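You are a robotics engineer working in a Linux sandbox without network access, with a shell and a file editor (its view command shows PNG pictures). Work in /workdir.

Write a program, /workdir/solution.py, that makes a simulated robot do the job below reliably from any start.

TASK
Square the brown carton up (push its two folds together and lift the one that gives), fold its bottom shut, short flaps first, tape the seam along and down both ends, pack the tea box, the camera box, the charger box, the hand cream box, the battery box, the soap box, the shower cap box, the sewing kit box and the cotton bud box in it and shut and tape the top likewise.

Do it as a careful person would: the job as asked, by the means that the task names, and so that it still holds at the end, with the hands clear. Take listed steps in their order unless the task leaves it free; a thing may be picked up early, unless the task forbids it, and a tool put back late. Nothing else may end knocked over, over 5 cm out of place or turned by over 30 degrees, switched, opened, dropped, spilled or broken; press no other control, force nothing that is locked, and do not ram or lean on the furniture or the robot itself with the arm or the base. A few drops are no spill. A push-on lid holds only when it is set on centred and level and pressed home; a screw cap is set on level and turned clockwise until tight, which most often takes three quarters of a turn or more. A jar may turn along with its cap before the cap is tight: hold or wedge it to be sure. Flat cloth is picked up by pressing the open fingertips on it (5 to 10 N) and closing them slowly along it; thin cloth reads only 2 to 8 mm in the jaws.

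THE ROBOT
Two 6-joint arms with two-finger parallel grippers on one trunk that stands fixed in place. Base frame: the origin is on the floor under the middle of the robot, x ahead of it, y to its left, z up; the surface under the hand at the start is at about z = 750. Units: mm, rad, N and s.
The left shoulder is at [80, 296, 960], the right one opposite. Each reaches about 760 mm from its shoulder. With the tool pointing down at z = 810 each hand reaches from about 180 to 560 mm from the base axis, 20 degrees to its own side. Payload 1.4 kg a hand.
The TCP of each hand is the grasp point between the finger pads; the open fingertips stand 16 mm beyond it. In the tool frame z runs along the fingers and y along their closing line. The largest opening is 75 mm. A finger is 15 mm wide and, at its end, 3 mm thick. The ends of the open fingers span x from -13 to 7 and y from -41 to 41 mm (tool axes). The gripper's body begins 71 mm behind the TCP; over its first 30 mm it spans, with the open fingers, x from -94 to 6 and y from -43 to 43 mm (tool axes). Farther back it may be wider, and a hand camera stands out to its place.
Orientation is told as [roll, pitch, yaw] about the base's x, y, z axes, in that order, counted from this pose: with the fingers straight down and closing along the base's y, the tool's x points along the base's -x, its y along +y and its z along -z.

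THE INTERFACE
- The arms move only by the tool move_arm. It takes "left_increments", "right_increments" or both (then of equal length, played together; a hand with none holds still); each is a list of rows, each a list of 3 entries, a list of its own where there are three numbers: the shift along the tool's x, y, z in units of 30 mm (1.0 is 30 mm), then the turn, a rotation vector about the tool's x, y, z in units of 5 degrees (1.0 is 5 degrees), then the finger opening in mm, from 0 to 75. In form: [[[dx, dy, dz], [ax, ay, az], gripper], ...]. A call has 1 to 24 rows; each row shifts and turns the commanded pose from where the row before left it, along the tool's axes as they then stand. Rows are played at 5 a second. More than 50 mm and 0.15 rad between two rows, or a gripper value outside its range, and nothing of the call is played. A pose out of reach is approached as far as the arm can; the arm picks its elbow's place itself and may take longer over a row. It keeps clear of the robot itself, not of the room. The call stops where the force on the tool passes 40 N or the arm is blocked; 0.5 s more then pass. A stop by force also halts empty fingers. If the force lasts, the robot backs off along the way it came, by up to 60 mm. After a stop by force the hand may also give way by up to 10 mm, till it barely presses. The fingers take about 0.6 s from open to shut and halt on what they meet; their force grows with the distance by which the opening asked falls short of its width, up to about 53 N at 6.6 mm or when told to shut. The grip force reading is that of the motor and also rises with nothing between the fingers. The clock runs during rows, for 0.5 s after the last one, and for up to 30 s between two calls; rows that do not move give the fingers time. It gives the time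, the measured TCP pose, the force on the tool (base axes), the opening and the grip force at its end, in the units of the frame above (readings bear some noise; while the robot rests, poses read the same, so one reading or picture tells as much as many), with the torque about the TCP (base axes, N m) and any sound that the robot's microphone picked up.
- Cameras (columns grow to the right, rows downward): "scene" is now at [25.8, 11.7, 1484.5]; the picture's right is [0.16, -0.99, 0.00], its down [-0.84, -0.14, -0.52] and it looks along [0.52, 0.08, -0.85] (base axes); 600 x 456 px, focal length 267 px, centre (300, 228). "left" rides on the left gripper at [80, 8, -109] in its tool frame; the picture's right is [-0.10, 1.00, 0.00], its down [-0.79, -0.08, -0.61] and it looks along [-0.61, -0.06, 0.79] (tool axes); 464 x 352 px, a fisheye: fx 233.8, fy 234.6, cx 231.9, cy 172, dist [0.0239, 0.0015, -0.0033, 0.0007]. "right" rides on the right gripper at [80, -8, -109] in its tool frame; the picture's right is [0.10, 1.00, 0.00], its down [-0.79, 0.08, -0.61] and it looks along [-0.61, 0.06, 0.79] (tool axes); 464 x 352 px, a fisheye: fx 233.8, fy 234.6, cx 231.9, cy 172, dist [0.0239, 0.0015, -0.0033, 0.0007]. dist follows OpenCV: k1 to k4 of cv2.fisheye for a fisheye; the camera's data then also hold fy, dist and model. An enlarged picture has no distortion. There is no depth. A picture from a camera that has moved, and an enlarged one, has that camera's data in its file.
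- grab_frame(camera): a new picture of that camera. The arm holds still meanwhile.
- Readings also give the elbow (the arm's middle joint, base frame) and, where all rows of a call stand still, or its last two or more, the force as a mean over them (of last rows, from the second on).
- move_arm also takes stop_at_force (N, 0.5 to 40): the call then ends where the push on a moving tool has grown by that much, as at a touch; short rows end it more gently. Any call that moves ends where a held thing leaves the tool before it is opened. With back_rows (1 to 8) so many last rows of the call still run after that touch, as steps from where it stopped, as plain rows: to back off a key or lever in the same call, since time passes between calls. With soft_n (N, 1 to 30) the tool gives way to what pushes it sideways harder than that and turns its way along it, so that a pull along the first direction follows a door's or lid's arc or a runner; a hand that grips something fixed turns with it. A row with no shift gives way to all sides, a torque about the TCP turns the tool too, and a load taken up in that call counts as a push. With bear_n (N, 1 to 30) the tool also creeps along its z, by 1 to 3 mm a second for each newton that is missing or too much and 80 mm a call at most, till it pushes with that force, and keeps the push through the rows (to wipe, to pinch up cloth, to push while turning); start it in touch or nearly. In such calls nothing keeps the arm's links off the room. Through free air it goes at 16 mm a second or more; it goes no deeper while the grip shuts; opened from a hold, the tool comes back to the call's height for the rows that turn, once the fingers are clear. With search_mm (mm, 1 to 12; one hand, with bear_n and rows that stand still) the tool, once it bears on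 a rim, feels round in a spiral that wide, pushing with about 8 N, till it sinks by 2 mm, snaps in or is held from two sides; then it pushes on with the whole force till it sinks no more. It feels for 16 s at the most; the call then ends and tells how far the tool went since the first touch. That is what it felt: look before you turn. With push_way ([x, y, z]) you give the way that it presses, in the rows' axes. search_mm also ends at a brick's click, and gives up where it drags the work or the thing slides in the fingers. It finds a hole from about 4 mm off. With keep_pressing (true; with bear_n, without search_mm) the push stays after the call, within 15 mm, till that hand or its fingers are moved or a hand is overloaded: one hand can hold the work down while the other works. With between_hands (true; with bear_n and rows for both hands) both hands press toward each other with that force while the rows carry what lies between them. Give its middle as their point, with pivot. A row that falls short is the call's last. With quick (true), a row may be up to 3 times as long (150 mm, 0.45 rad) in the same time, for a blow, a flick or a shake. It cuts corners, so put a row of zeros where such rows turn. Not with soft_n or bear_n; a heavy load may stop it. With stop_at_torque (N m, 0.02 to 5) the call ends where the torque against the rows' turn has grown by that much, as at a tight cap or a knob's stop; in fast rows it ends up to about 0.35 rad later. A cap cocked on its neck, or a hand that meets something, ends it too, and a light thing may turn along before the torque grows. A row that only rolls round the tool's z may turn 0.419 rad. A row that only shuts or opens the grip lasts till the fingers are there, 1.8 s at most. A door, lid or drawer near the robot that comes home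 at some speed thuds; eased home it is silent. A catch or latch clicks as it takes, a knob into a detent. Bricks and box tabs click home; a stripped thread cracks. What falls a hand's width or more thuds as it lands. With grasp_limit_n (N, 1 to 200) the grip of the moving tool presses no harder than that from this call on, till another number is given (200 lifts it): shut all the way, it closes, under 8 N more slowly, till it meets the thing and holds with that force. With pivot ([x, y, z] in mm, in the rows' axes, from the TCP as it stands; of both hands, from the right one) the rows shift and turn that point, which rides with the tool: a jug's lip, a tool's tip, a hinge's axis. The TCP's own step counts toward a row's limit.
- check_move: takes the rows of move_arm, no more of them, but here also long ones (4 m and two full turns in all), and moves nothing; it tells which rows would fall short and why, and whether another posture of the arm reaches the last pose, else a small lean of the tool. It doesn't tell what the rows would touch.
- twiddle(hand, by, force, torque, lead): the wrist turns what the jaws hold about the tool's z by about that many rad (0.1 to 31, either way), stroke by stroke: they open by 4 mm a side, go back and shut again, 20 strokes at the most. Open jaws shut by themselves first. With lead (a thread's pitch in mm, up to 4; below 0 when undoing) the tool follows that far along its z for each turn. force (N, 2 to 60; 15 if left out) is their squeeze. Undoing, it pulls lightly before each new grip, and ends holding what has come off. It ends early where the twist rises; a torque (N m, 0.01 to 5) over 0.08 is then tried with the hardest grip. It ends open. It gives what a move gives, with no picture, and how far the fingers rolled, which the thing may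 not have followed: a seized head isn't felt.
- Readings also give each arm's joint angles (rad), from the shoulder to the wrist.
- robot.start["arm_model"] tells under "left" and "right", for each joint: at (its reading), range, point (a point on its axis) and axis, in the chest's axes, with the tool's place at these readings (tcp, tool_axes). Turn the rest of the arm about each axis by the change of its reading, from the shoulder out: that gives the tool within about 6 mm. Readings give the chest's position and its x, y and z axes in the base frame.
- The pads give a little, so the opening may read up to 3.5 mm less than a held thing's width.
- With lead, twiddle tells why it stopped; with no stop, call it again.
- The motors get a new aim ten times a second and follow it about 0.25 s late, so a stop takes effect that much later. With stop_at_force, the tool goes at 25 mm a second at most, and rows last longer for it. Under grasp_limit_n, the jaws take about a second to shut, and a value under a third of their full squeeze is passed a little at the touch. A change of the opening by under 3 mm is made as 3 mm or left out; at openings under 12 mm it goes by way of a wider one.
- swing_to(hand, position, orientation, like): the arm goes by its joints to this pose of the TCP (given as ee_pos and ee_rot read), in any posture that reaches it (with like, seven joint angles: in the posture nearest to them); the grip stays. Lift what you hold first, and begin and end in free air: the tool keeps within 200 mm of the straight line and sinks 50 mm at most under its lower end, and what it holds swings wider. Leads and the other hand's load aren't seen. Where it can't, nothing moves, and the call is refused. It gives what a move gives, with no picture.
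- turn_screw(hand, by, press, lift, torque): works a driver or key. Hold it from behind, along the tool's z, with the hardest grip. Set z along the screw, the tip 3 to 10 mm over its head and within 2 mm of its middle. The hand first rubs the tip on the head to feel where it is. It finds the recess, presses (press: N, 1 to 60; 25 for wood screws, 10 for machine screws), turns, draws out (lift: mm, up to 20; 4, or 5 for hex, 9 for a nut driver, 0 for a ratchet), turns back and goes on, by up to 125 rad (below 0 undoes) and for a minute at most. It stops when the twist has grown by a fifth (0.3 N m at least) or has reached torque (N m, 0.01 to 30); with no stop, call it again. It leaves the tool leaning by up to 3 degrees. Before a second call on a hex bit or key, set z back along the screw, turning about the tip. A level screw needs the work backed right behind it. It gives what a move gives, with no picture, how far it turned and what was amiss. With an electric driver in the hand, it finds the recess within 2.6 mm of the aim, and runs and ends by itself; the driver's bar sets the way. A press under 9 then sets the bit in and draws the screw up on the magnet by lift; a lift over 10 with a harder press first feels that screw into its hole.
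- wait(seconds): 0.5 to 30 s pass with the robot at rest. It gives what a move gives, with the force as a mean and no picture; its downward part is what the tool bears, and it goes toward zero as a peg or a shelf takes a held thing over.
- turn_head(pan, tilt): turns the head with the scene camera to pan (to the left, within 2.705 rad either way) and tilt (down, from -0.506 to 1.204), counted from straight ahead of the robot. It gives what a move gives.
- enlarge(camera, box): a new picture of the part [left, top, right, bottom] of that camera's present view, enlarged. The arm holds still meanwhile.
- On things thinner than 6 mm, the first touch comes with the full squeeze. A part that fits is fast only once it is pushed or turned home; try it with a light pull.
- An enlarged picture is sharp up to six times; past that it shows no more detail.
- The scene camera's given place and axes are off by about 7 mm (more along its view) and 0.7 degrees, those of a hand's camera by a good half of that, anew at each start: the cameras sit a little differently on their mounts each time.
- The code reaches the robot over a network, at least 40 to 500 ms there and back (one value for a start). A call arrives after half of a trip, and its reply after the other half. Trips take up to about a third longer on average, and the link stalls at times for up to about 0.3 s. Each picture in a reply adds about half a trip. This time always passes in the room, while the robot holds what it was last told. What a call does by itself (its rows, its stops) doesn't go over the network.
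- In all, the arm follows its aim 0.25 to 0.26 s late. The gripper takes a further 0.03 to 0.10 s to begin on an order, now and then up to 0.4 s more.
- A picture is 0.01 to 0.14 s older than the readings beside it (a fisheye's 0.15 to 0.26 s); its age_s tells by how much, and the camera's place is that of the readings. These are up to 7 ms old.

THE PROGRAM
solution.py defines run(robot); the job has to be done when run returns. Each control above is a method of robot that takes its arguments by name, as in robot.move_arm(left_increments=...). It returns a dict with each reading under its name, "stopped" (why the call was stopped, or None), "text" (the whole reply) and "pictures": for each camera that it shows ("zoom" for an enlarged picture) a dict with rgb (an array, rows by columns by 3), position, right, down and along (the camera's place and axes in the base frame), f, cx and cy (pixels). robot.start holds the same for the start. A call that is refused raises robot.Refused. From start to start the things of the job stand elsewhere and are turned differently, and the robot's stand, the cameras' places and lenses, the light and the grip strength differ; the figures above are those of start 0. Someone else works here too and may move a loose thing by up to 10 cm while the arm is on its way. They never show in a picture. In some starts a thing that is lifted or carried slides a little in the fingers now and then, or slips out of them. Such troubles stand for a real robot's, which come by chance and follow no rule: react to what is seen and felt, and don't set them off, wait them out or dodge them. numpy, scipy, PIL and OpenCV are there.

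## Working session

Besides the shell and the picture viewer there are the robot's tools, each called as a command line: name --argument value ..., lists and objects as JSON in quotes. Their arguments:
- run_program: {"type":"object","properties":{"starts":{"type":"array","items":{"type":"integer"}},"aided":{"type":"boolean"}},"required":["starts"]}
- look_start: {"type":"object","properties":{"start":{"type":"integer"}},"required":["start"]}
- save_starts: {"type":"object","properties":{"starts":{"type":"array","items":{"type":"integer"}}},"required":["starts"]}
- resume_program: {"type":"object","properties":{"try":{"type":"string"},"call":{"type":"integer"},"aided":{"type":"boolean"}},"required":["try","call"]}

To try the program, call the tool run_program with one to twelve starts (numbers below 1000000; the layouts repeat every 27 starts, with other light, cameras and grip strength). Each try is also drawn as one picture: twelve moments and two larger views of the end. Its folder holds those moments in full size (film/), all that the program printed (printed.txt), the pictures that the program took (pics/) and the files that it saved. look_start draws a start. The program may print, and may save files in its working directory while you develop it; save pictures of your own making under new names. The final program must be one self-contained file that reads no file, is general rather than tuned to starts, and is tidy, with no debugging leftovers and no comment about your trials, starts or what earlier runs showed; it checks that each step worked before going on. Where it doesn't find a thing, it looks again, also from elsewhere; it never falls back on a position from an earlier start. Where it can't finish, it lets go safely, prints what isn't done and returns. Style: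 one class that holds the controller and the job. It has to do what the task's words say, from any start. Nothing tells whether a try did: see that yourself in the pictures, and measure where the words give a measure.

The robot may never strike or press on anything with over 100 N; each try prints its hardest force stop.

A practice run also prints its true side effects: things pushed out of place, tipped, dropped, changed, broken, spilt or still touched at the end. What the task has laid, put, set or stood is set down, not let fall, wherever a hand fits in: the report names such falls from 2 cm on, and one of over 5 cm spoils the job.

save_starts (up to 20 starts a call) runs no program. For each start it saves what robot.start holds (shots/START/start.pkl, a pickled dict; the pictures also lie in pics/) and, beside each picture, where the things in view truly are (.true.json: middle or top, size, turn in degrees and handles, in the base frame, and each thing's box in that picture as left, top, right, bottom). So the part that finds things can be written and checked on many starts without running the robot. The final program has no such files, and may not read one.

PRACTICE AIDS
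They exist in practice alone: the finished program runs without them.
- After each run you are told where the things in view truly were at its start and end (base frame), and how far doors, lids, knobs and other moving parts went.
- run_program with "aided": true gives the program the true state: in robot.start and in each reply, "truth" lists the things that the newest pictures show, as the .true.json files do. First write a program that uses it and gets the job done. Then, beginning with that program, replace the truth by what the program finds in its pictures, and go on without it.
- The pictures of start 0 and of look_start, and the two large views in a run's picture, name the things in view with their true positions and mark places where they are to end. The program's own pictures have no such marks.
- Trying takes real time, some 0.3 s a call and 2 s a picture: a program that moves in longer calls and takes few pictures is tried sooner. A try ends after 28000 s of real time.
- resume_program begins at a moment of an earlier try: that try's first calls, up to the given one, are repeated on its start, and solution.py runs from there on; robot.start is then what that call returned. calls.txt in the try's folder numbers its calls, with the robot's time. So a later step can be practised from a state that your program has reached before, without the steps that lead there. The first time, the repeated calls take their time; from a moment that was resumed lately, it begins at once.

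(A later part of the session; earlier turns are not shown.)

```bash
cd /workdir && sed -n 260,500p src/d_job.py
```

```text
    # ---------------------------------------------------------------- folding

    def crease(self, end):
        self.move(15, right=self.bent(RIGHT, end, 15, 30, 52, 25))
        self.move(right=[way(grip=40), self.withdrawn(RIGHT, 75)])
        self.rise(RIGHT)

    def crease_short_flaps(self):
        """Bends both short flaps inward, so that they stay leaning. Both hands pinch them at first."""
        self.move(left=[way(grip=40), self.withdrawn(LEFT, 70)])
        self.rise(LEFT)
        self.crease(RIGHT)
        self.see_standing((0, 22, 0, 0), (8, 10, 3, 3))
        fold = self.folds[0]
        p, R = self.on_end_flap(LEFT, fold, back=60)[:2]
        self.swing(right=[loose_way(RIGHT, p + height * Z, R, 60) for height in (35, 0)])
        self.settle(RIGHT)
        self.move(right=[self.on_end_flap(LEFT, fold), way(grip=0), self.on_end_flap(LEFT, 0)])
        self.crease(LEFT)
        self.see_standing((22, 22, 0, 0), (10, 10, 3, 3))

    def fingertip(self, hand, a, b, z, lean, grip=None, force=ZERO):
        """A fingertip over the carton, the hand leaning out over its own end."""
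        inward = self.u * SIDE[hand]
        if hand == LEFT:
            return tip_way(self.at(a, b, z), tool_axes(inward * sin(lean) - Z * cos(lean), -Z), grip, force)
        R = tool_axes(inward * sin(lean) - Z * cos(lean) + 0.45 * self.v, 0.7 * self.u - self.v)
        return tip_way(self.at(a, b, z), within_reach(hand, self.at(a, b, z), R), grip, force)

    def bar(self, a, z, lean=36):
        """The right hand with the slope of its fingers about level, to press the short flaps down."""
        R = tool_axes(-self.u * sin(lean) - Z * cos(lean), -self.u)
        R = within_reach(RIGHT, self.at(a, -10, z), R, (1, 3, 1.2), 0.04)
        return tip_way(self.at(a, -16 - R @ vec(-70, 0, -80) @ self.v, z), R, 0)

    def fold_short_flaps(self):
        self.swing(right=self.bar(10, 150, 45))
        self.move(right=self.bar(10, 100, 45))
        stages = ((-35, 15, 43), (-36, -6, 50)) if self.upright else ((-35, 0), (-38, -35))
        self.move(15, right=[self.bar(*stage) for stage in ((-10, 50, 42), *stages)])
        self.note_('right')
        self.move(right=[self.bar(-35, 40), self.bar(-35, 125), self.bar(-120, 125)])
        self.move(15, right=[self.bar(*stage) for stage in ((-115, 85, 34), (-90, 55, 30), (-56, 25, 30), (-54, 3))])
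        self.note_('left')
        self.settle(RIGHT)
        self.note_('left')

    def on_long_flap(self, side, fold, grip=None, back=0, up=0):
        """The left hand at the left end of the back (side 1) or front (-1) long flap."""
        flap, pitch = Z * cos(fold) - side * self.v * sin(fold), 6 + back / 7
        fingers = self.u * cos(pitch) - flap * sin(pitch)
        p = self.at(-102 + 84 * side * cos(self.shear) - back, 84 * side, 4 + up) + 60 * flap
        return way(p, tool_axes(fingers, -flap), grip)

    def swivel(self):
        """Draws the carton's left end in by its pinched flap, until the arms can pass each other in taping."""
        angle = np.clip((17.5 + self.origin @ vec(0.06, 0.082, 0) - self.yaw) / 1.24, 0, 24)
        pivot, Q = self.at(160, 0, 0), turn(Z, angle)
        forces = {LEFT: -2 * self.v, RIGHT: -5 * Z}
        self.move(8, **{hand: [way(force=forces[hand]), way(pivot + Q @ (p - pivot), Q @ R, force=forces[hand]), way(force=force)]
                        for hand, (p, R, _, force) in self.want.items()})
        self.set_frame(pivot + Q @ (self.origin - pivot), self.yaw + angle)

    def fold_long_flaps(self):
        pinch, tip = self.on_long_flap, self.fingertip
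        self.see_standing((85, 85, 0, 0), (6, 6, 3, 3))
        self.swing(left=pinch(1, 0, 60, 70, 25))
        self.settle(LEFT)
        self.move(left=[pinch(1, 0), way(grip=0)])
        self.move(12, left=[pinch(1, fold) for fold in (15, 30, 40)])
        self.note_('back 43')
        self.swing(30, right=[self.bar(-45, 70), self.bar(0, 130)])
        self.move(12, left=[pinch(1, 60), pinch(1, 74)])
        self.note_('back 76')
        self.swing(right=tip(RIGHT, 85, 20, 120, 25, 0))
        self.move(15, right=[tip(RIGHT, 70, 20, 60, 25), tip(RIGHT, 70, 20, 26, 25)])
        self.move(15, left=pinch(1, 80), right=tip(RIGHT, 70, 20, 16, 25, 0, -3.5 * Z))
        self.note_('R on')
        self.move(left=[pinch(1, 80, 34, up=12), pinch(1, 80, back=55, up=12)])
        self.note_('released')
        self.move(12, right=tip(RIGHT, 70, 20, 7, 25, 0, -8 * Z))
        self.note_('back flat')
        self.move(left=pinch(-1, 0, 60, 55, 20))
        self.see_standing((90, 90, 0, 90), (1, 1, 3, 3))
        self.move(left=[pinch(-1, 0, 60, 45), pinch(-1, 0), way(grip=0)])
        self.move(12, left=[pinch(-1, fold) for fold in (15, 30, 45, 60, 76)])
        self.note_('front')
        self.swivel()
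        self.note_('swivelled')
        self.move(left=[way(grip=14), pinch(-1, 50, 50), pinch(-1, 50, back=55, up=8)])
        self.swing(left=self.straddle(-25, 120, a=-130))
        self.see_standing((90, 90, 40, 90), (1, 1, 6, 3))
        self.move(left=self.straddle(-30, 75))
        self.move(12, left=[self.straddle(-57 + 60 * sin(fold), 4 + 60 * cos(fold), (self.v * cos(fold) - Z * sin(fold)) * push)
                            for fold, push in ((15, 0), (35, 0), (55, 1), (72, 2))] + [self.straddle(0, 7, -12 * Z)])
        self.move(right=[way(), self.shifted(RIGHT, 45 * Z), tip(RIGHT, 160, -40, 130, 25)])
        self.park(RIGHT)
        self.see_standing((90, 90, 90, 90), (1, 1, 5, 5))

    def straddle(self, b, z, force=ZERO, a=-75):
        """The left hand's open fingertips, one for each long flap."""
        R = tool_axes(self.u * sin(35) - Z * cos(35), -self.u)
        return tip_way(self.at(a, b, z), within_reach(LEFT, self.at(a, b, z), R, (2, 1, 2), 0.04), 52, force)

    # ---------------------------------------------------------------- taping

    def take_gun(self):
        """Picks the lying gun up with the hand camera toward its nose."""
        self.grasp_gun(1)
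        self.contact[RIGHT] = ROLLER
        grip, R = self.want[RIGHT][:2]
        self.move(15, right=[way(grip + 50 * Z), loose_way(RIGHT, grip + 200 * Z, R)])

    def roller(self, a, z, lean, push=(0, 0), skew=0):
        """The gun nose down with its roller over the seam; push is along u and z."""
        u = heading(self.yaw - 90 + skew)
        R = turn(u, -4) @ tool_axes(np.cross(Z, u), u * sin(lean) - Z * cos(lean))
        return way(self.at(a, 0, z) - R @ self.contact[RIGHT], R, 0, push[0] * self.u + push[1] * Z)

    def see_roller(self):
        """Holds the roller beside the carton's right end and finds where it sits in the hand."""
        for a in 165, 195, 145:
            self.move(right=self.roller(a, 35, 12))
            self.settle(RIGHT)
            p, R = self.pose(RIGHT)
            place, match = find_roller(self.zoom(p + R @ ROLLER, 110), p, R, self.table_tint)
            self.report_roller(place, match)
            if match > 0.55:
                self.contact[RIGHT] = place
                return
        raise RuntimeError('cannot see the roller of the tape gun')

    def lays_tape(self, *path):
        """Rolls the gun along a path. Whether tape was heard to run off without parting."""
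        self.sounds = []
        self.move(8, fragile=True, right=list(path))
        heard = ' '.join(self.sounds)
        return 'rip' in heard and 'snap' not in heard

    def anchor(self, z, force=ZERO, back=0):
        """The left fingertips on the far left corner of the shut carton, out of the gun's way."""
        R = tool_axes(heading(-100) * sin(66) - Z * cos(66), -Z) @ turn(Z, -55)
        return tip_way(self.at(-80, 64, z) - back * R[:, 2], R, 0, force)

    def start_tape(self):
        """Lays tape up the right end and onto the top, while the left hand holds the flaps down."""
        roller, end, top = self.roller, False, False
        self.swing(right=roller(240, 70, 12))
        for _ in range(3):
            self.see_roller()
            self.move(15, right=roller(158, -62, 12))
            self.settle(RIGHT)
            self.move(8, right=[roller(134, -62, 12), roller(134, -62, 12, (-4.5, 0))])
            self.feel(RIGHT, self.u, 25)
            self.troller()
            end |= self.lays_tape(roller(134, -62, 12, (-4.5, 0)), roller(134, -6, 12, (-4.5, 0.5)))
            self.move(8, right=[roller(134, 14, 12), roller(130, 34, 12), roller(100, 32, 12), roller(102, 19, 12),
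                                roller(102, 19, 12, (0, -7))])
            self.feel(RIGHT, Z, 25)
            top |= self.lays_tape(roller(102, 19, 12, (0, -7)), roller(35, 19, 12, (-0.5, -7)))
            self.troller()
            if end and top:
                return
            self.move(15, right=[roller(35, 19, 12), roller(60, 120, 12), roller(170, 120, 12)])
        raise RuntimeError('the tape does not take')

    def finish_tape(self):
        """Lays the tape on along the seam and down the left end, and tears it off."""
        roller, skew = self.roller, np.clip(42 - self.yaw, 0, 15)
        self.move(left=[self.straddle(0, 7), self.straddle(0, 50), self.straddle(30, 70, a=-200)])
        self.swing(left=self.anchor(50, back=40))
        self.move(left=self.anchor(25))
        self.move(12, left=[self.anchor(10), self.anchor(10, -17 * Z)])
        top = self.lays_tape(roller(-50, 19, 30, (-0.5, -7), skew / 2), roller(-112, 19, 54, (-0.5, -7), skew))
        self.note_('far edge')
        self.troller()
        self.move(8, right=[roller(-120, 19, 55, skew=skew), roller(-148, 18, 58, skew=skew), roller(-148, -8, 58, skew=skew),
                            roller(-137, -8, 58, skew=skew), roller(-137, -8, 58, (4.5, 0), skew)])
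        self.feel(RIGHT, self.u, 25)
        end = self.lays_tape(*[roller(-137, z, lean, (4.5, -0.5), skew) for z, lean in ((-8, 58), (-30, 58), (-58, 52))])
        self.note_('down')
        self.troller()
        self.move(8, right=[roller(-137, -56, 52, skew=skew), roller(-160, -50, 50, skew=skew)])
        self.move(left=[self.anchor(10), self.anchor(45, back=30)])
        self.park(LEFT)
        self.move(right=roller(-170, 75, 40, skew=skew))
        return top and end

    def put_gun(self):
        grip, yaw = self.gun_rest
        R = tool_axes(-Z, heading(yaw))
        self.swing(right=[self.roller(240, 80, 12), loose_way(RIGHT, grip + 200 * Z, R)])
        self.move(right=way(grip + 50 * Z, R))
        self.release_gun(grip, yaw)

    def hook(self, hand, centre, yaw, pitch, gap=0, squeeze=0):
        """The pad of the outer one of the open fingers on an end wall, the inner finger beside a long wall."""
        inward, slant = heading(yaw - 90) * SIDE[hand], heading(yaw) * cos(pitch) - Z * sin(pitch)
        R = tool_axes(inward * sin(36) + slant * cos(36), np.cross(slant, heading(yaw - 90)))
        return way(centre - (124 + gap) * inward - R @ self.contact[hand], R, 75, squeeze * inward)

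    def lay_down(self, to_centre, to_yaw):
        """Takes the carton between both hands and lays it on its back, its open end toward the robot."""
        start, yaw = self.at(0, -57, -62), self.yaw
        end = to_centre - 15 * heading(to_yaw) + 145 * Z
        top = (start + end) / 2 + 92 * Z
        self.contact = {hand: TIP + 37.5 * SIDE[hand] * Y for hand in HANDS}
        self.swing(**{hand: loose_way(hand, *self.hook(hand, start + 110 * Z, yaw, 45, 60)[:3]) for hand in HANDS})
        self.move(**self.both(self.hook, (start + 30 * Z, yaw, 35, 70), (start, yaw, 27, 25)))
        self.note_('near')
        self.move(8, **self.both(self.hook, (start, yaw, 27), (start, yaw, 27, 0, 6)))
        self.note_('squeezed')
        for stage in ((start + 70 * Z, yaw, 35, 0, 6), (top, to_yaw, 62, 0, 6), (top, to_yaw, 92, 0, 6),
                      (end + 25 * Z - 20 * X, to_yaw, 94, 0, 6), (end - 5 * Z, to_yaw, 92, 0, 6)):
            self.move(10, **self.both(self.hook, stage))
            self.note_('turning')
        self.move(10, **self.both(self.hook, (end, to_yaw, 92), (end + 10 * Z, to_yaw, 85, 25), (end + 80 * Z, to_yaw, 70, 40)))
        self.contact = {hand: TIP for hand in HANDS}

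    def turn_over(self):
        """Lays the carton, its bottom taped, on its back."""
        centre, yaw = TURNING_PLACE
        place = np.r_[centre[:2], self.origin[2]]
        for _ in range(4):
            self.park()
            self.see_standing((90, 90, 90, 90), 1, 25)
            if norm(self.origin - place) < 20 and abs(self.yaw - yaw) < 5:
                break
            self.drag([(-80, 0, 7), (80, 0, 7)], place, yaw)
            self.set_frame(place, yaw)
        self.lay_down(centre + vec(42, 4, 0), yaw + 4)
        self.upright = True
        self.rise()
        self.see_carton((True, True), (centre[0] + 38, centre[1], yaw + 2, 90, 0, 0, 0, 0), (20, 15, 6, 0, 3, 3, 3, 3))
```

```bash
cd /workdir && cat src/e_boxes.py src/f_pack.py
```

```text
    # ---------------------------------------------------------------- choosing grasps

    def obstacles(self, name):
        return {other: block for other, block in {**self.boxes, **self.fixtures}.items() if other != name}

    def awkwardness(self, hand, name, p, R, opening):
        """A cost for each of many poses by reach and clearance, and the thing that is nearest to the hand."""
        margin = np.minimum(inverse(hand, p, R)[1], inverse(hand, p + LIFT * Z, R)[1])
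        cost = 100 * np.maximum(0.15 - margin, 0) + 1000 * (margin < 0.03)
        nearest, within = np.full(len(p), '', object), margin >= 0.03
        points = p[within, None] + np.concatenate(hand_parts(opening)) @ R[within].transpose(0, 2, 1)
        camera, obstacles = points[:, -8:], self.obstacles(name)
        gaps = np.array([gap(block, points).min(1) for block in obstacles.values()])
        cost[within] += (2 * np.maximum(14 - gaps.min(0), 0) + 3 * np.maximum(TABLE + 12 - camera[..., 2].min(1), 0)
                         + 10 * np.maximum(190 - camera[..., 0].mean(1), 0))
        nearest[within] = np.array(list(obstacles))[gaps.argmin(0)]
        return cost, nearest

    def best_of(self, hand, name, across, options, dislike):
        """The best grasp across one of a box's sides, of rows of (flip, skew, pitch, offset, depth)."""
        box, (flip, skew, pitch, offset, depth) = self.boxes[name], options.T
        along, width = box.yaw + 90 * (1 - across) + flip, 2 * box.half[across]
        R = tool_axes(heading(along + skew) * cos(pitch)[:, None] - np.outer(sin(pitch), Z), -heading(along + skew))
        tip = box.centre + np.outer(box.half[2] - depth + 6 * cos(pitch), Z) + heading(along) * (8 * cos(pitch) + offset)[:, None]
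        p, opening = tip - R @ TIP, min(75, width + 22)
        cost, nearest = self.awkwardness(hand, name, p, R, opening)
        best = np.argmin(cost + dislike)
        return Grasp((cost + dislike)[best], hand, name, p[best], R[best], opening, width, nearest[best])

    def best_grasp(self, hand, name):
        half, grasps = self.boxes[name].half, []
        flip, skew, pitch, off, raised = grid((0, 180), (-16, -8, 0, 8, 16), (95, 85, 75, 66, 58, 52, 46, 42),
                                              (0, 0.4, 0.8), (0, 6)).T
        for across in (0, 1):
            options = np.c_[flip, skew, pitch, off * (6 - half[1 - across]), min(26, 2 * half[2] - 4) - raised]
            dislike = (0.1 * np.abs(pitch - 78) + 0.4 * np.abs(skew) + 10 * off ** 2 + 0.6 * raised
                       + 1.2 * np.maximum(2 * half[across] / cos(skew) + 15 * np.abs(sin(skew)) - 54, 0))
            grasps.append(self.best_of(hand, name, across, options, dislike))
        return min(grasps)

    def best_pull(self, hand, name):
        """For a box too far to grasp: the upper finger's pad on its top, the lower finger before it."""
        box = self.boxes[name]
        pitch, swing, roll, off, aside = grid((36, 40, 44, 48, 52, 56), (-14, 0, 14), (-90, 90), np.arange(0, 29, 3),
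                                              np.arange(-16, 17, 4)).T
        azimuth = bearing(box.centre - arm_base(hand)) + swing
        R = tool_axes(heading(azimuth) * cos(pitch)[:, None] - np.outer(sin(pitch), Z), -Z) @ turn(Z, roll)
        tip = box.centre + box.half[2] * Z - heading(azimuth) * off[:, None] + heading(azimuth + 90) * aside[:, None]
        opening = np.minimum((2 * box.half[2] - 4) / cos(pitch) - 3, 60)
        down = -R[..., 1] * np.sign(R[:, 2:, 1]) * opening[:, None]
        inset = (box.half - np.abs((tip - box.centre) @ turn(Z, box.yaw)))[:, :2].min(1)
        room = np.minimum(gap(box, tip + down + 5 * R[..., 0]), gap(box, tip + down - 5 * R[..., 0]))
        cost = 12 + 2 * np.maximum(box.half[2] + 3 - inset, 0) + 3 * np.maximum(4 - room, 0) + 0.2 * np.abs(aside)
        p, good = tip + down / 2 - R @ TIP, np.argsort(cost + 1000 * (inverse(hand, tip - R @ TIP, R)[1] < 0.03))[:300]
        extra, nearest = self.awkwardness(hand, name, p[good], R[good], 40)
        best = np.argmin(cost[good] + extra)
        i = good[best]
        return Grasp(cost[i] + extra[best], hand, name, p[i], R[i], opening[i], 0, nearest[best])

    def best_place(self, grasp, spots, dislike):
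        """Which of the spots to set a grasped box on: the cost, the box's centre and the turn that it gets."""
        box = self.boxes[grasp.name]
        index, swing = grid(range(len(spots)), np.arange(-60, 61, 15)).T
        index = index.astype(int)
        centre = spots[index] + box.half[2] * Z
        angle = bearing((centre - arm_base(grasp.hand)).T) + swing - bearing(grasp.R[:, 2] - grasp.R[:, 0])
        Q = turn(Z, angle)
        cost = self.awkwardness(grasp.hand, grasp.name, centre + Q @ (grasp.p - box.centre), Q @ grasp.R, grasp.opening)[0]
        outline = centre[:, None] + (grid((-1, 0, 1), (-1, 0, 1), (-0.2,)) * box.half) @ turn(Z, -box.yaw - angle)
        room = np.min([gap(block, outline).min(1) for block in self.obstacles(grasp.name).values()], 0)
        cost += 1.2 * np.maximum(30 - room, 0) + 1000 * (room < 5) + 0.04 * np.abs(swing) + dislike[index]
        best = cost.argmin()
        return cost[best], centre[best], angle[best]

    # ---------------------------------------------------------------- clearing the work area

    def stowed(self, centre, margin=0):
        """Whether a box there is clear of the carton's work area and easy for the left hand to reach."""
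        return ((centre[..., 1] > self.lane + 205 + margin + 3 * (centre[..., 2] - TABLE))
                & (gap(OPEN_CARTON, centre) > 62 + margin) & (norm((centre - arm_base(LEFT))[..., :2]) < 635 - margin))

    def free_spots(self, name):
        """Places to stow a box on, and how much each is in the way of the work or of reaching other boxes."""
        spots = grid(np.arange(290, 680, 16), np.arange(self.lane + 247, 620, 16), (TABLE,))
        spots = spots[self.stowed(spots + self.boxes[name].half[2] * Z, 13) & (gap(self.table, spots) < -48)
                      & (gap(self.fixtures['wall'], spots) > 75)]
        dislike = 0.1 * np.maximum(self.lane + 290 - spots[:, 1], 0) - 0.012 * norm(spots - vec(430, 100, TABLE))
        dislike += 5 * (norm((spots - arm_base(LEFT))[:, :2]) > (515 if SLOTS[name][0] > 0 else 470))
        for other, box in self.boxes.items():
            out = box.centre - arm_base(LEFT)
            if other != name and not self.stowed(box.centre) and box.centre[1] > -20 and norm(out[:2]) > 620:
                lane = Block(box.centre - 120 * heading(bearing(out)), bearing(out), vec(120, 35, 100))
                dislike += np.clip(45 - gap(lane, spots), 0, 40)
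        return spots, dislike

    def relay_spots(self):
        """Places on the flat carton where the left hand can take a box over, and how far they are for it."""
        spots = np.array([self.at(a, b, 12) for a, b in grid(range(-75, 60, 20), range(-90, 91, 20))])
        return spots, 0.08 * np.abs(norm((spots - arm_base(LEFT))[:, :2]) - 520)

    def next_clearing(self):
        """The easiest next move toward having all boxes stowed; None when they are."""
        options = []
        for name, box in self.boxes.items():
            if not self.stowed(box.centre):
                for hand in HANDS if box.centre[2] - box.half[2] < TABLE + 6 else (LEFT,):
                    grasp = self.best_grasp(hand, name)
                    options.append(grasp._replace(cost=grasp.cost + 6 * (hand == RIGHT)))
                    if 640 < norm((box.centre - arm_base(hand))[:2]) < 770:
                        options.append(self.best_pull(hand, name))
        options = [grasp._replace(cost=grasp.cost + 12 * self.tried[grasp.hand, grasp.name, grasp.width]) for grasp in options]
        best = min(options, default=None)
        if best and best.cost > 30 and best.nearest in self.boxes and self.stowed(self.boxes[best.nearest].centre):
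            blocker = self.best_grasp(LEFT, best.nearest)
            return min(best, blocker._replace(cost=blocker.cost + 25 * self.tried[LEFT, blocker.name, blocker.width]))
        return best

    # ---------------------------------------------------------------- moving boxes

    def limit_grip(self, hand, newtons):
        self.call('move_arm', grasp_limit_n=newtons, **{hand + '_increments': [[[0, 0, 0], [0, 0, 0], self.want[hand][2]]]})

    def aim(self, grasp):
        """Looks at a box from above the grasp. Gives the grasp corrected, or None if the box is elsewhere."""
        hand, box = grasp.hand, self.boxes[grasp.name]
        p, R = self.want[hand][:2]
        vantage = grasp.p + LIFT * Z - 45 * grasp.R[:, 2] * (1, 1, 0)
        self.swing(**{hand: [loose_way(hand, np.r_[p[:2], max(p[2], 870)], R),
                             loose_way(hand, np.r_[vantage[:2], 880], grasp.R, grasp.opening)]})
        self.move(**{hand: loose_way(hand, vantage, grasp.R)})
        view = self.look(hand)
        seen, score = max((fit_box(view, box._replace(yaw=box.yaw + quarter), (7, 7, 4, 4), 18)
                           for quarter in (0, 90)[:1 + (grasp.name == 'tea')]), key=lambda match: match[1])
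        seen = seen._replace(centre=view.position + RANGE * (seen.centre - view.position))
        self.report(grasp, box, seen, score)
        if score < 0.95 or abs(seen.centre[2] - box.centre[2]) > 13:
            self.find_again()
            return None
        self.boxes[grasp.name] = seen._replace(centre=np.r_[seen.centre[:2], box.centre[2]])
        if norm(seen.centre - box.centre) > 22 or abs(seen.yaw - box.yaw) > 12:
            return None
        Q = turn(Z, seen.yaw - box.yaw)
        return grasp._replace(p=seen.centre + Q @ (grasp.p - box.centre), R=Q @ grasp.R)

    def find_again(self):
        """Takes the hands out of the way and looks for all boxes that are still on the table."""
        self.rise(height=865)
        self.boxes = self.find_boxes(list(self.boxes))
        if 'flat' in self.fixtures:
            self.see_flat(self.flat.centre, 25)
            for name, box in self.boxes.items():
                ray, raised = self.head.position - box.centre, 12 * (gap(self.flat, box.centre * (1, 1, 0) + TABLE * Z) < 0)
                self.boxes[name] = box._replace(centre=box.centre + ray / ray[2] * (TABLE + raised + box.half[2] - box.centre[2]))

    def holds(self, grasp):
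        return abs(self.opening(grasp.hand) - grasp.width + 1) < 6

    def pick(self, grasp):
        """Grasps a box and lifts it. Gives the grasp as it was made, or None."""
        hand = grasp.hand
        self.move(**{hand: way(grasp.p + 38 * Z, grasp.R)})
        self.settle(hand)
        self.move(10, **{hand: way(grasp.p)})
        self.brief(hand)
        if self.pose(hand)[0][2] - grasp.p[2] < 7:
            self.move(**{hand: way(grip=0)})
            self.brief(hand)
            made = grasp._replace(p=self.pose(hand)[0])
            if self.holds(grasp):
                self.move(15, **{hand: way(grasp.p + LIFT * Z)})
                if self.holds(grasp):
                    return made
        self.move(**{hand: [way(grip=75), way(grasp.p + LIFT * Z)]})
        return self.find_again()

    def put(self, grasp, centre, angle):
        """Carries a box low over the table and sets it down."""
        hand, box = grasp.hand, self.boxes[grasp.name]
        base, Q = arm_base(hand), turn(Z, wrap(angle))
        a, b = grasp.p - base, centre + Q @ (grasp.p - box.centre) - base
        path = []
        for share in np.linspace(0, 1, 5)[1:]:
            radius, azimuth = ((1 - share) * vec(norm(a[:2]), bearing(a)) + share * vec(norm(b[:2]), bearing(b)))
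            path.append(way(base + radius * heading(azimuth) + (max(a[2], b[2]) + LIFT) * Z, turn(Z, share * wrap(angle)) @ grasp.R))
        self.move(25, **{hand: path})
        if not self.holds(grasp):
            self.move(**{hand: way(grip=75)})
            return self.find_again()
        self.move(15, **{hand: way(base + b + 15 * Z)})
        self.settle(hand)
        self.move(8, **{hand: way(base + b - 2 * Z)})
        self.brief(hand)
        self.move(**{hand: [way(grip=grasp.opening), way(base + b + LIFT * Z)]})
        self.boxes[grasp.name] = Block(centre, box.yaw + angle, box.half)

    def pull(self, grasp):
        """Draws a box nearer under a finger's pad."""
        hand, box = grasp.hand, self.boxes[grasp.name]
        out = (box.centre - arm_base(hand)) * (1, 1, 0)
        shift = -unit(out) * np.clip(norm(out) - 650, 35, 70)
        self.move(**{hand: way(grasp.p + 38 * Z, grasp.R)})
        self.settle(hand)
        self.move(8, pressing=True, **{hand: [way(grasp.p), way(force=-4 * Z), way(grasp.p + shift, force=1.5 * unit(shift) - 4 * Z),
                                              way(), way(grasp.p + 1.2 * shift + LIFT * Z)]})
        self.find_again()

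    def shift_box(self, grasp, spots, dislike):
        """One try at pulling a box nearer or at setting it on the best of the spots."""
        self.tried[grasp.hand, grasp.name, grasp.width] += 1
        grasp = self.aim(grasp)
        if grasp and not grasp.width:
            self.pull(grasp)
        elif grasp:
            cost, centre, angle = self.best_place(grasp, spots, dislike)
            if cost > 500:
                raise RuntimeError(f'there is no room for the {grasp.name} box')
            grasp = self.pick(grasp)
            if grasp:
                self.put(grasp, centre, angle)

    def clear_work_area(self):
        """Stows all boxes on the left; the right hand passes those that only it can reach by way of the flat carton."""
        last = LEFT
        for hand in HANDS:
            self.limit_grip(hand, 12)
        for _ in range(45):
            grasp = self.next_clearing()
            if grasp is None:
                return self.rise(last, height=865)
            if grasp.cost > 500:
                raise RuntimeError(f'the {grasp.name} box is out of reach')
            if grasp.hand != last:
                self.rise(last, height=865)
                last = grasp.hand
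            self.shift_box(grasp, *(self.free_spots(grasp.name) if last == LEFT else self.relay_spots()))
        raise RuntimeError('the boxes cannot be cleared away')

    # ---------------------------------------------------------------- packing

    @staticmethod
    def packing_hold(name):
        """The hand's pitch and its offset on the box that keep it clear of the carton's ends."""
        return (80, -9) if SLOTS[name][0] > 0 else (91, 11)

    def packing_grasp(self, name):
        half, (pitch, offset) = self.boxes[name].half, self.packing_hold(name)
        options = grid((0, 180), (0,), pitch - vec(0, 4, 8), (offset,), (min(20, 2 * half[2] - 4),))
        return self.best_of(LEFT, name, half[:2].argmin(), options, 1.5 * (pitch - options[:, 2]))

    def way_in(self, grasp):
        """The path of a grasped box between the long flaps down to its slot, where it leans away from the wall."""
        box, (a, b) = self.boxes[grasp.name], SLOTS[grasp.name]
        level = turn(Z, self.yaw - 90 - bearing(grasp.R[:, 2] - grasp.R[:, 0]))
        tilt = self.packing_hold(grasp.name)[0] - np.degrees(np.arctan2(-grasp.R[2, 2], -grasp.R[2, 0]))
        lean = turn(self.u, 14 * np.sign(b)) @ turn(self.v, tilt)
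        edge = np.sign(b) * grasp.width / 2 * self.v
        floor = FLOOR + self.stacks[a, b] + box.half.max() * abs(sin(tilt)) - self.origin[2]
        R = lean @ level @ grasp.R
        tip = self.at(a, b, floor) - edge + lean @ (level @ (grasp.p - box.centre) + box.half[2] * Z + edge) + R @ TIP
        a, b = (tip - self.origin) @ np.c_[self.u, self.v]
        points = self.at(-170, 0, 135), self.at(a - 50, 0.3 * b, 85), self.at(a - 4, 0.7 * b, 30), tip + 22 * Z - 0.08 * b * self.v
        return [tip_way(point, within_reach(LEFT, point, R, (2, 1, 3), 0.03)) for point in points] + [tip_way(tip, R)]

    def make_room(self, name):
        """Sets a box where it can be grasped from straight above, or first moves another out of its way."""
        def tired(grasp):
            return grasp._replace(cost=grasp.cost + 8 * self.tried[LEFT, grasp.name, grasp.width])

        own, spots = tired(self.best_grasp(LEFT, name)), self.free_spots(name)[0]
        radius = norm((spots - arm_base(LEFT))[:, :2])
        dislike = np.maximum(radius - (505 if SLOTS[name][0] > 0 else 465), 0) + 0.3 * np.maximum(95 - gap(OPEN_CARTON, spots), 0)
        if len(self.boxes) == 1 or max(own.cost - 8, self.best_place(own, spots, dislike)[0]) < 28:
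            return self.shift_box(own, spots, dislike)
        others = [tired(self.best_grasp(LEFT, other)) for other in self.boxes if other != name]
        focus = self.boxes[name].centre if own.cost > 36 else arm_base(LEFT)
        other = min(others, key=lambda grasp: grasp.cost + 0.3 * norm(self.boxes[grasp.name].centre - focus))
        self.shift_box(other, spots, -0.1 * np.minimum(radius, 560) + 0.3 * np.maximum(130 - norm(spots - self.boxes[name].centre), 0))

    def see_open(self):
        self.see_standing(self.folds, 3)
        self.fixtures['carton'] = OPEN_CARTON._replace(centre=self.at(-25, 0, TABLE - self.origin[2]), yaw=self.yaw)

    def put_in(self, grasp):
        """Sets a lifted box in its slot."""
        self.see_open()
        (p, R), path = self.want[LEFT][:2], self.way_in(grasp)
        self.swing(30, left=[loose_way(LEFT, np.r_[(p + 0.2 * (path[0][0] - p))[:2], 980], R), path[0]])
        if not self.holds(grasp):
            self.move(left=way(grip=75))
            return self.find_again()
        self.move(20, left=path[1:3])
        self.settle(LEFT)
        self.move(10, left=path[3:])
        self.brief()
        self.move(left=way(grip=grasp.width + 8))
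        self.move(15, left=path[3:1:-1])
        self.move(left=path[1::-1])
        self.stacks[SLOTS[grasp.name]] += 2 * self.boxes.pop(grasp.name).half[2]
        self.swing(left=loose_way(LEFT, vec(390, 270, 985), R))
        self.report_packed()

    def pack(self):
        self.limit_grip(LEFT, 12)
        self.tried.clear()
        self.find_again()
        self.see_open()
        for name, _ in product(BOXES, range(10)):
            if name == next(iter(self.boxes), None):
                grasp = self.packing_grasp(name)
                if grasp.cost > 26:
                    self.make_room(name)
                    continue
                grasp = self.aim(grasp)
                grasp = grasp and self.pick(grasp)
                if grasp:
                    self.put_in(grasp)
        if self.boxes:
            raise RuntimeError(f'cannot pack the {next(iter(self.boxes))} box')
        self.limit_grip(LEFT, 200)
        self.park()
        self.see_open()
```

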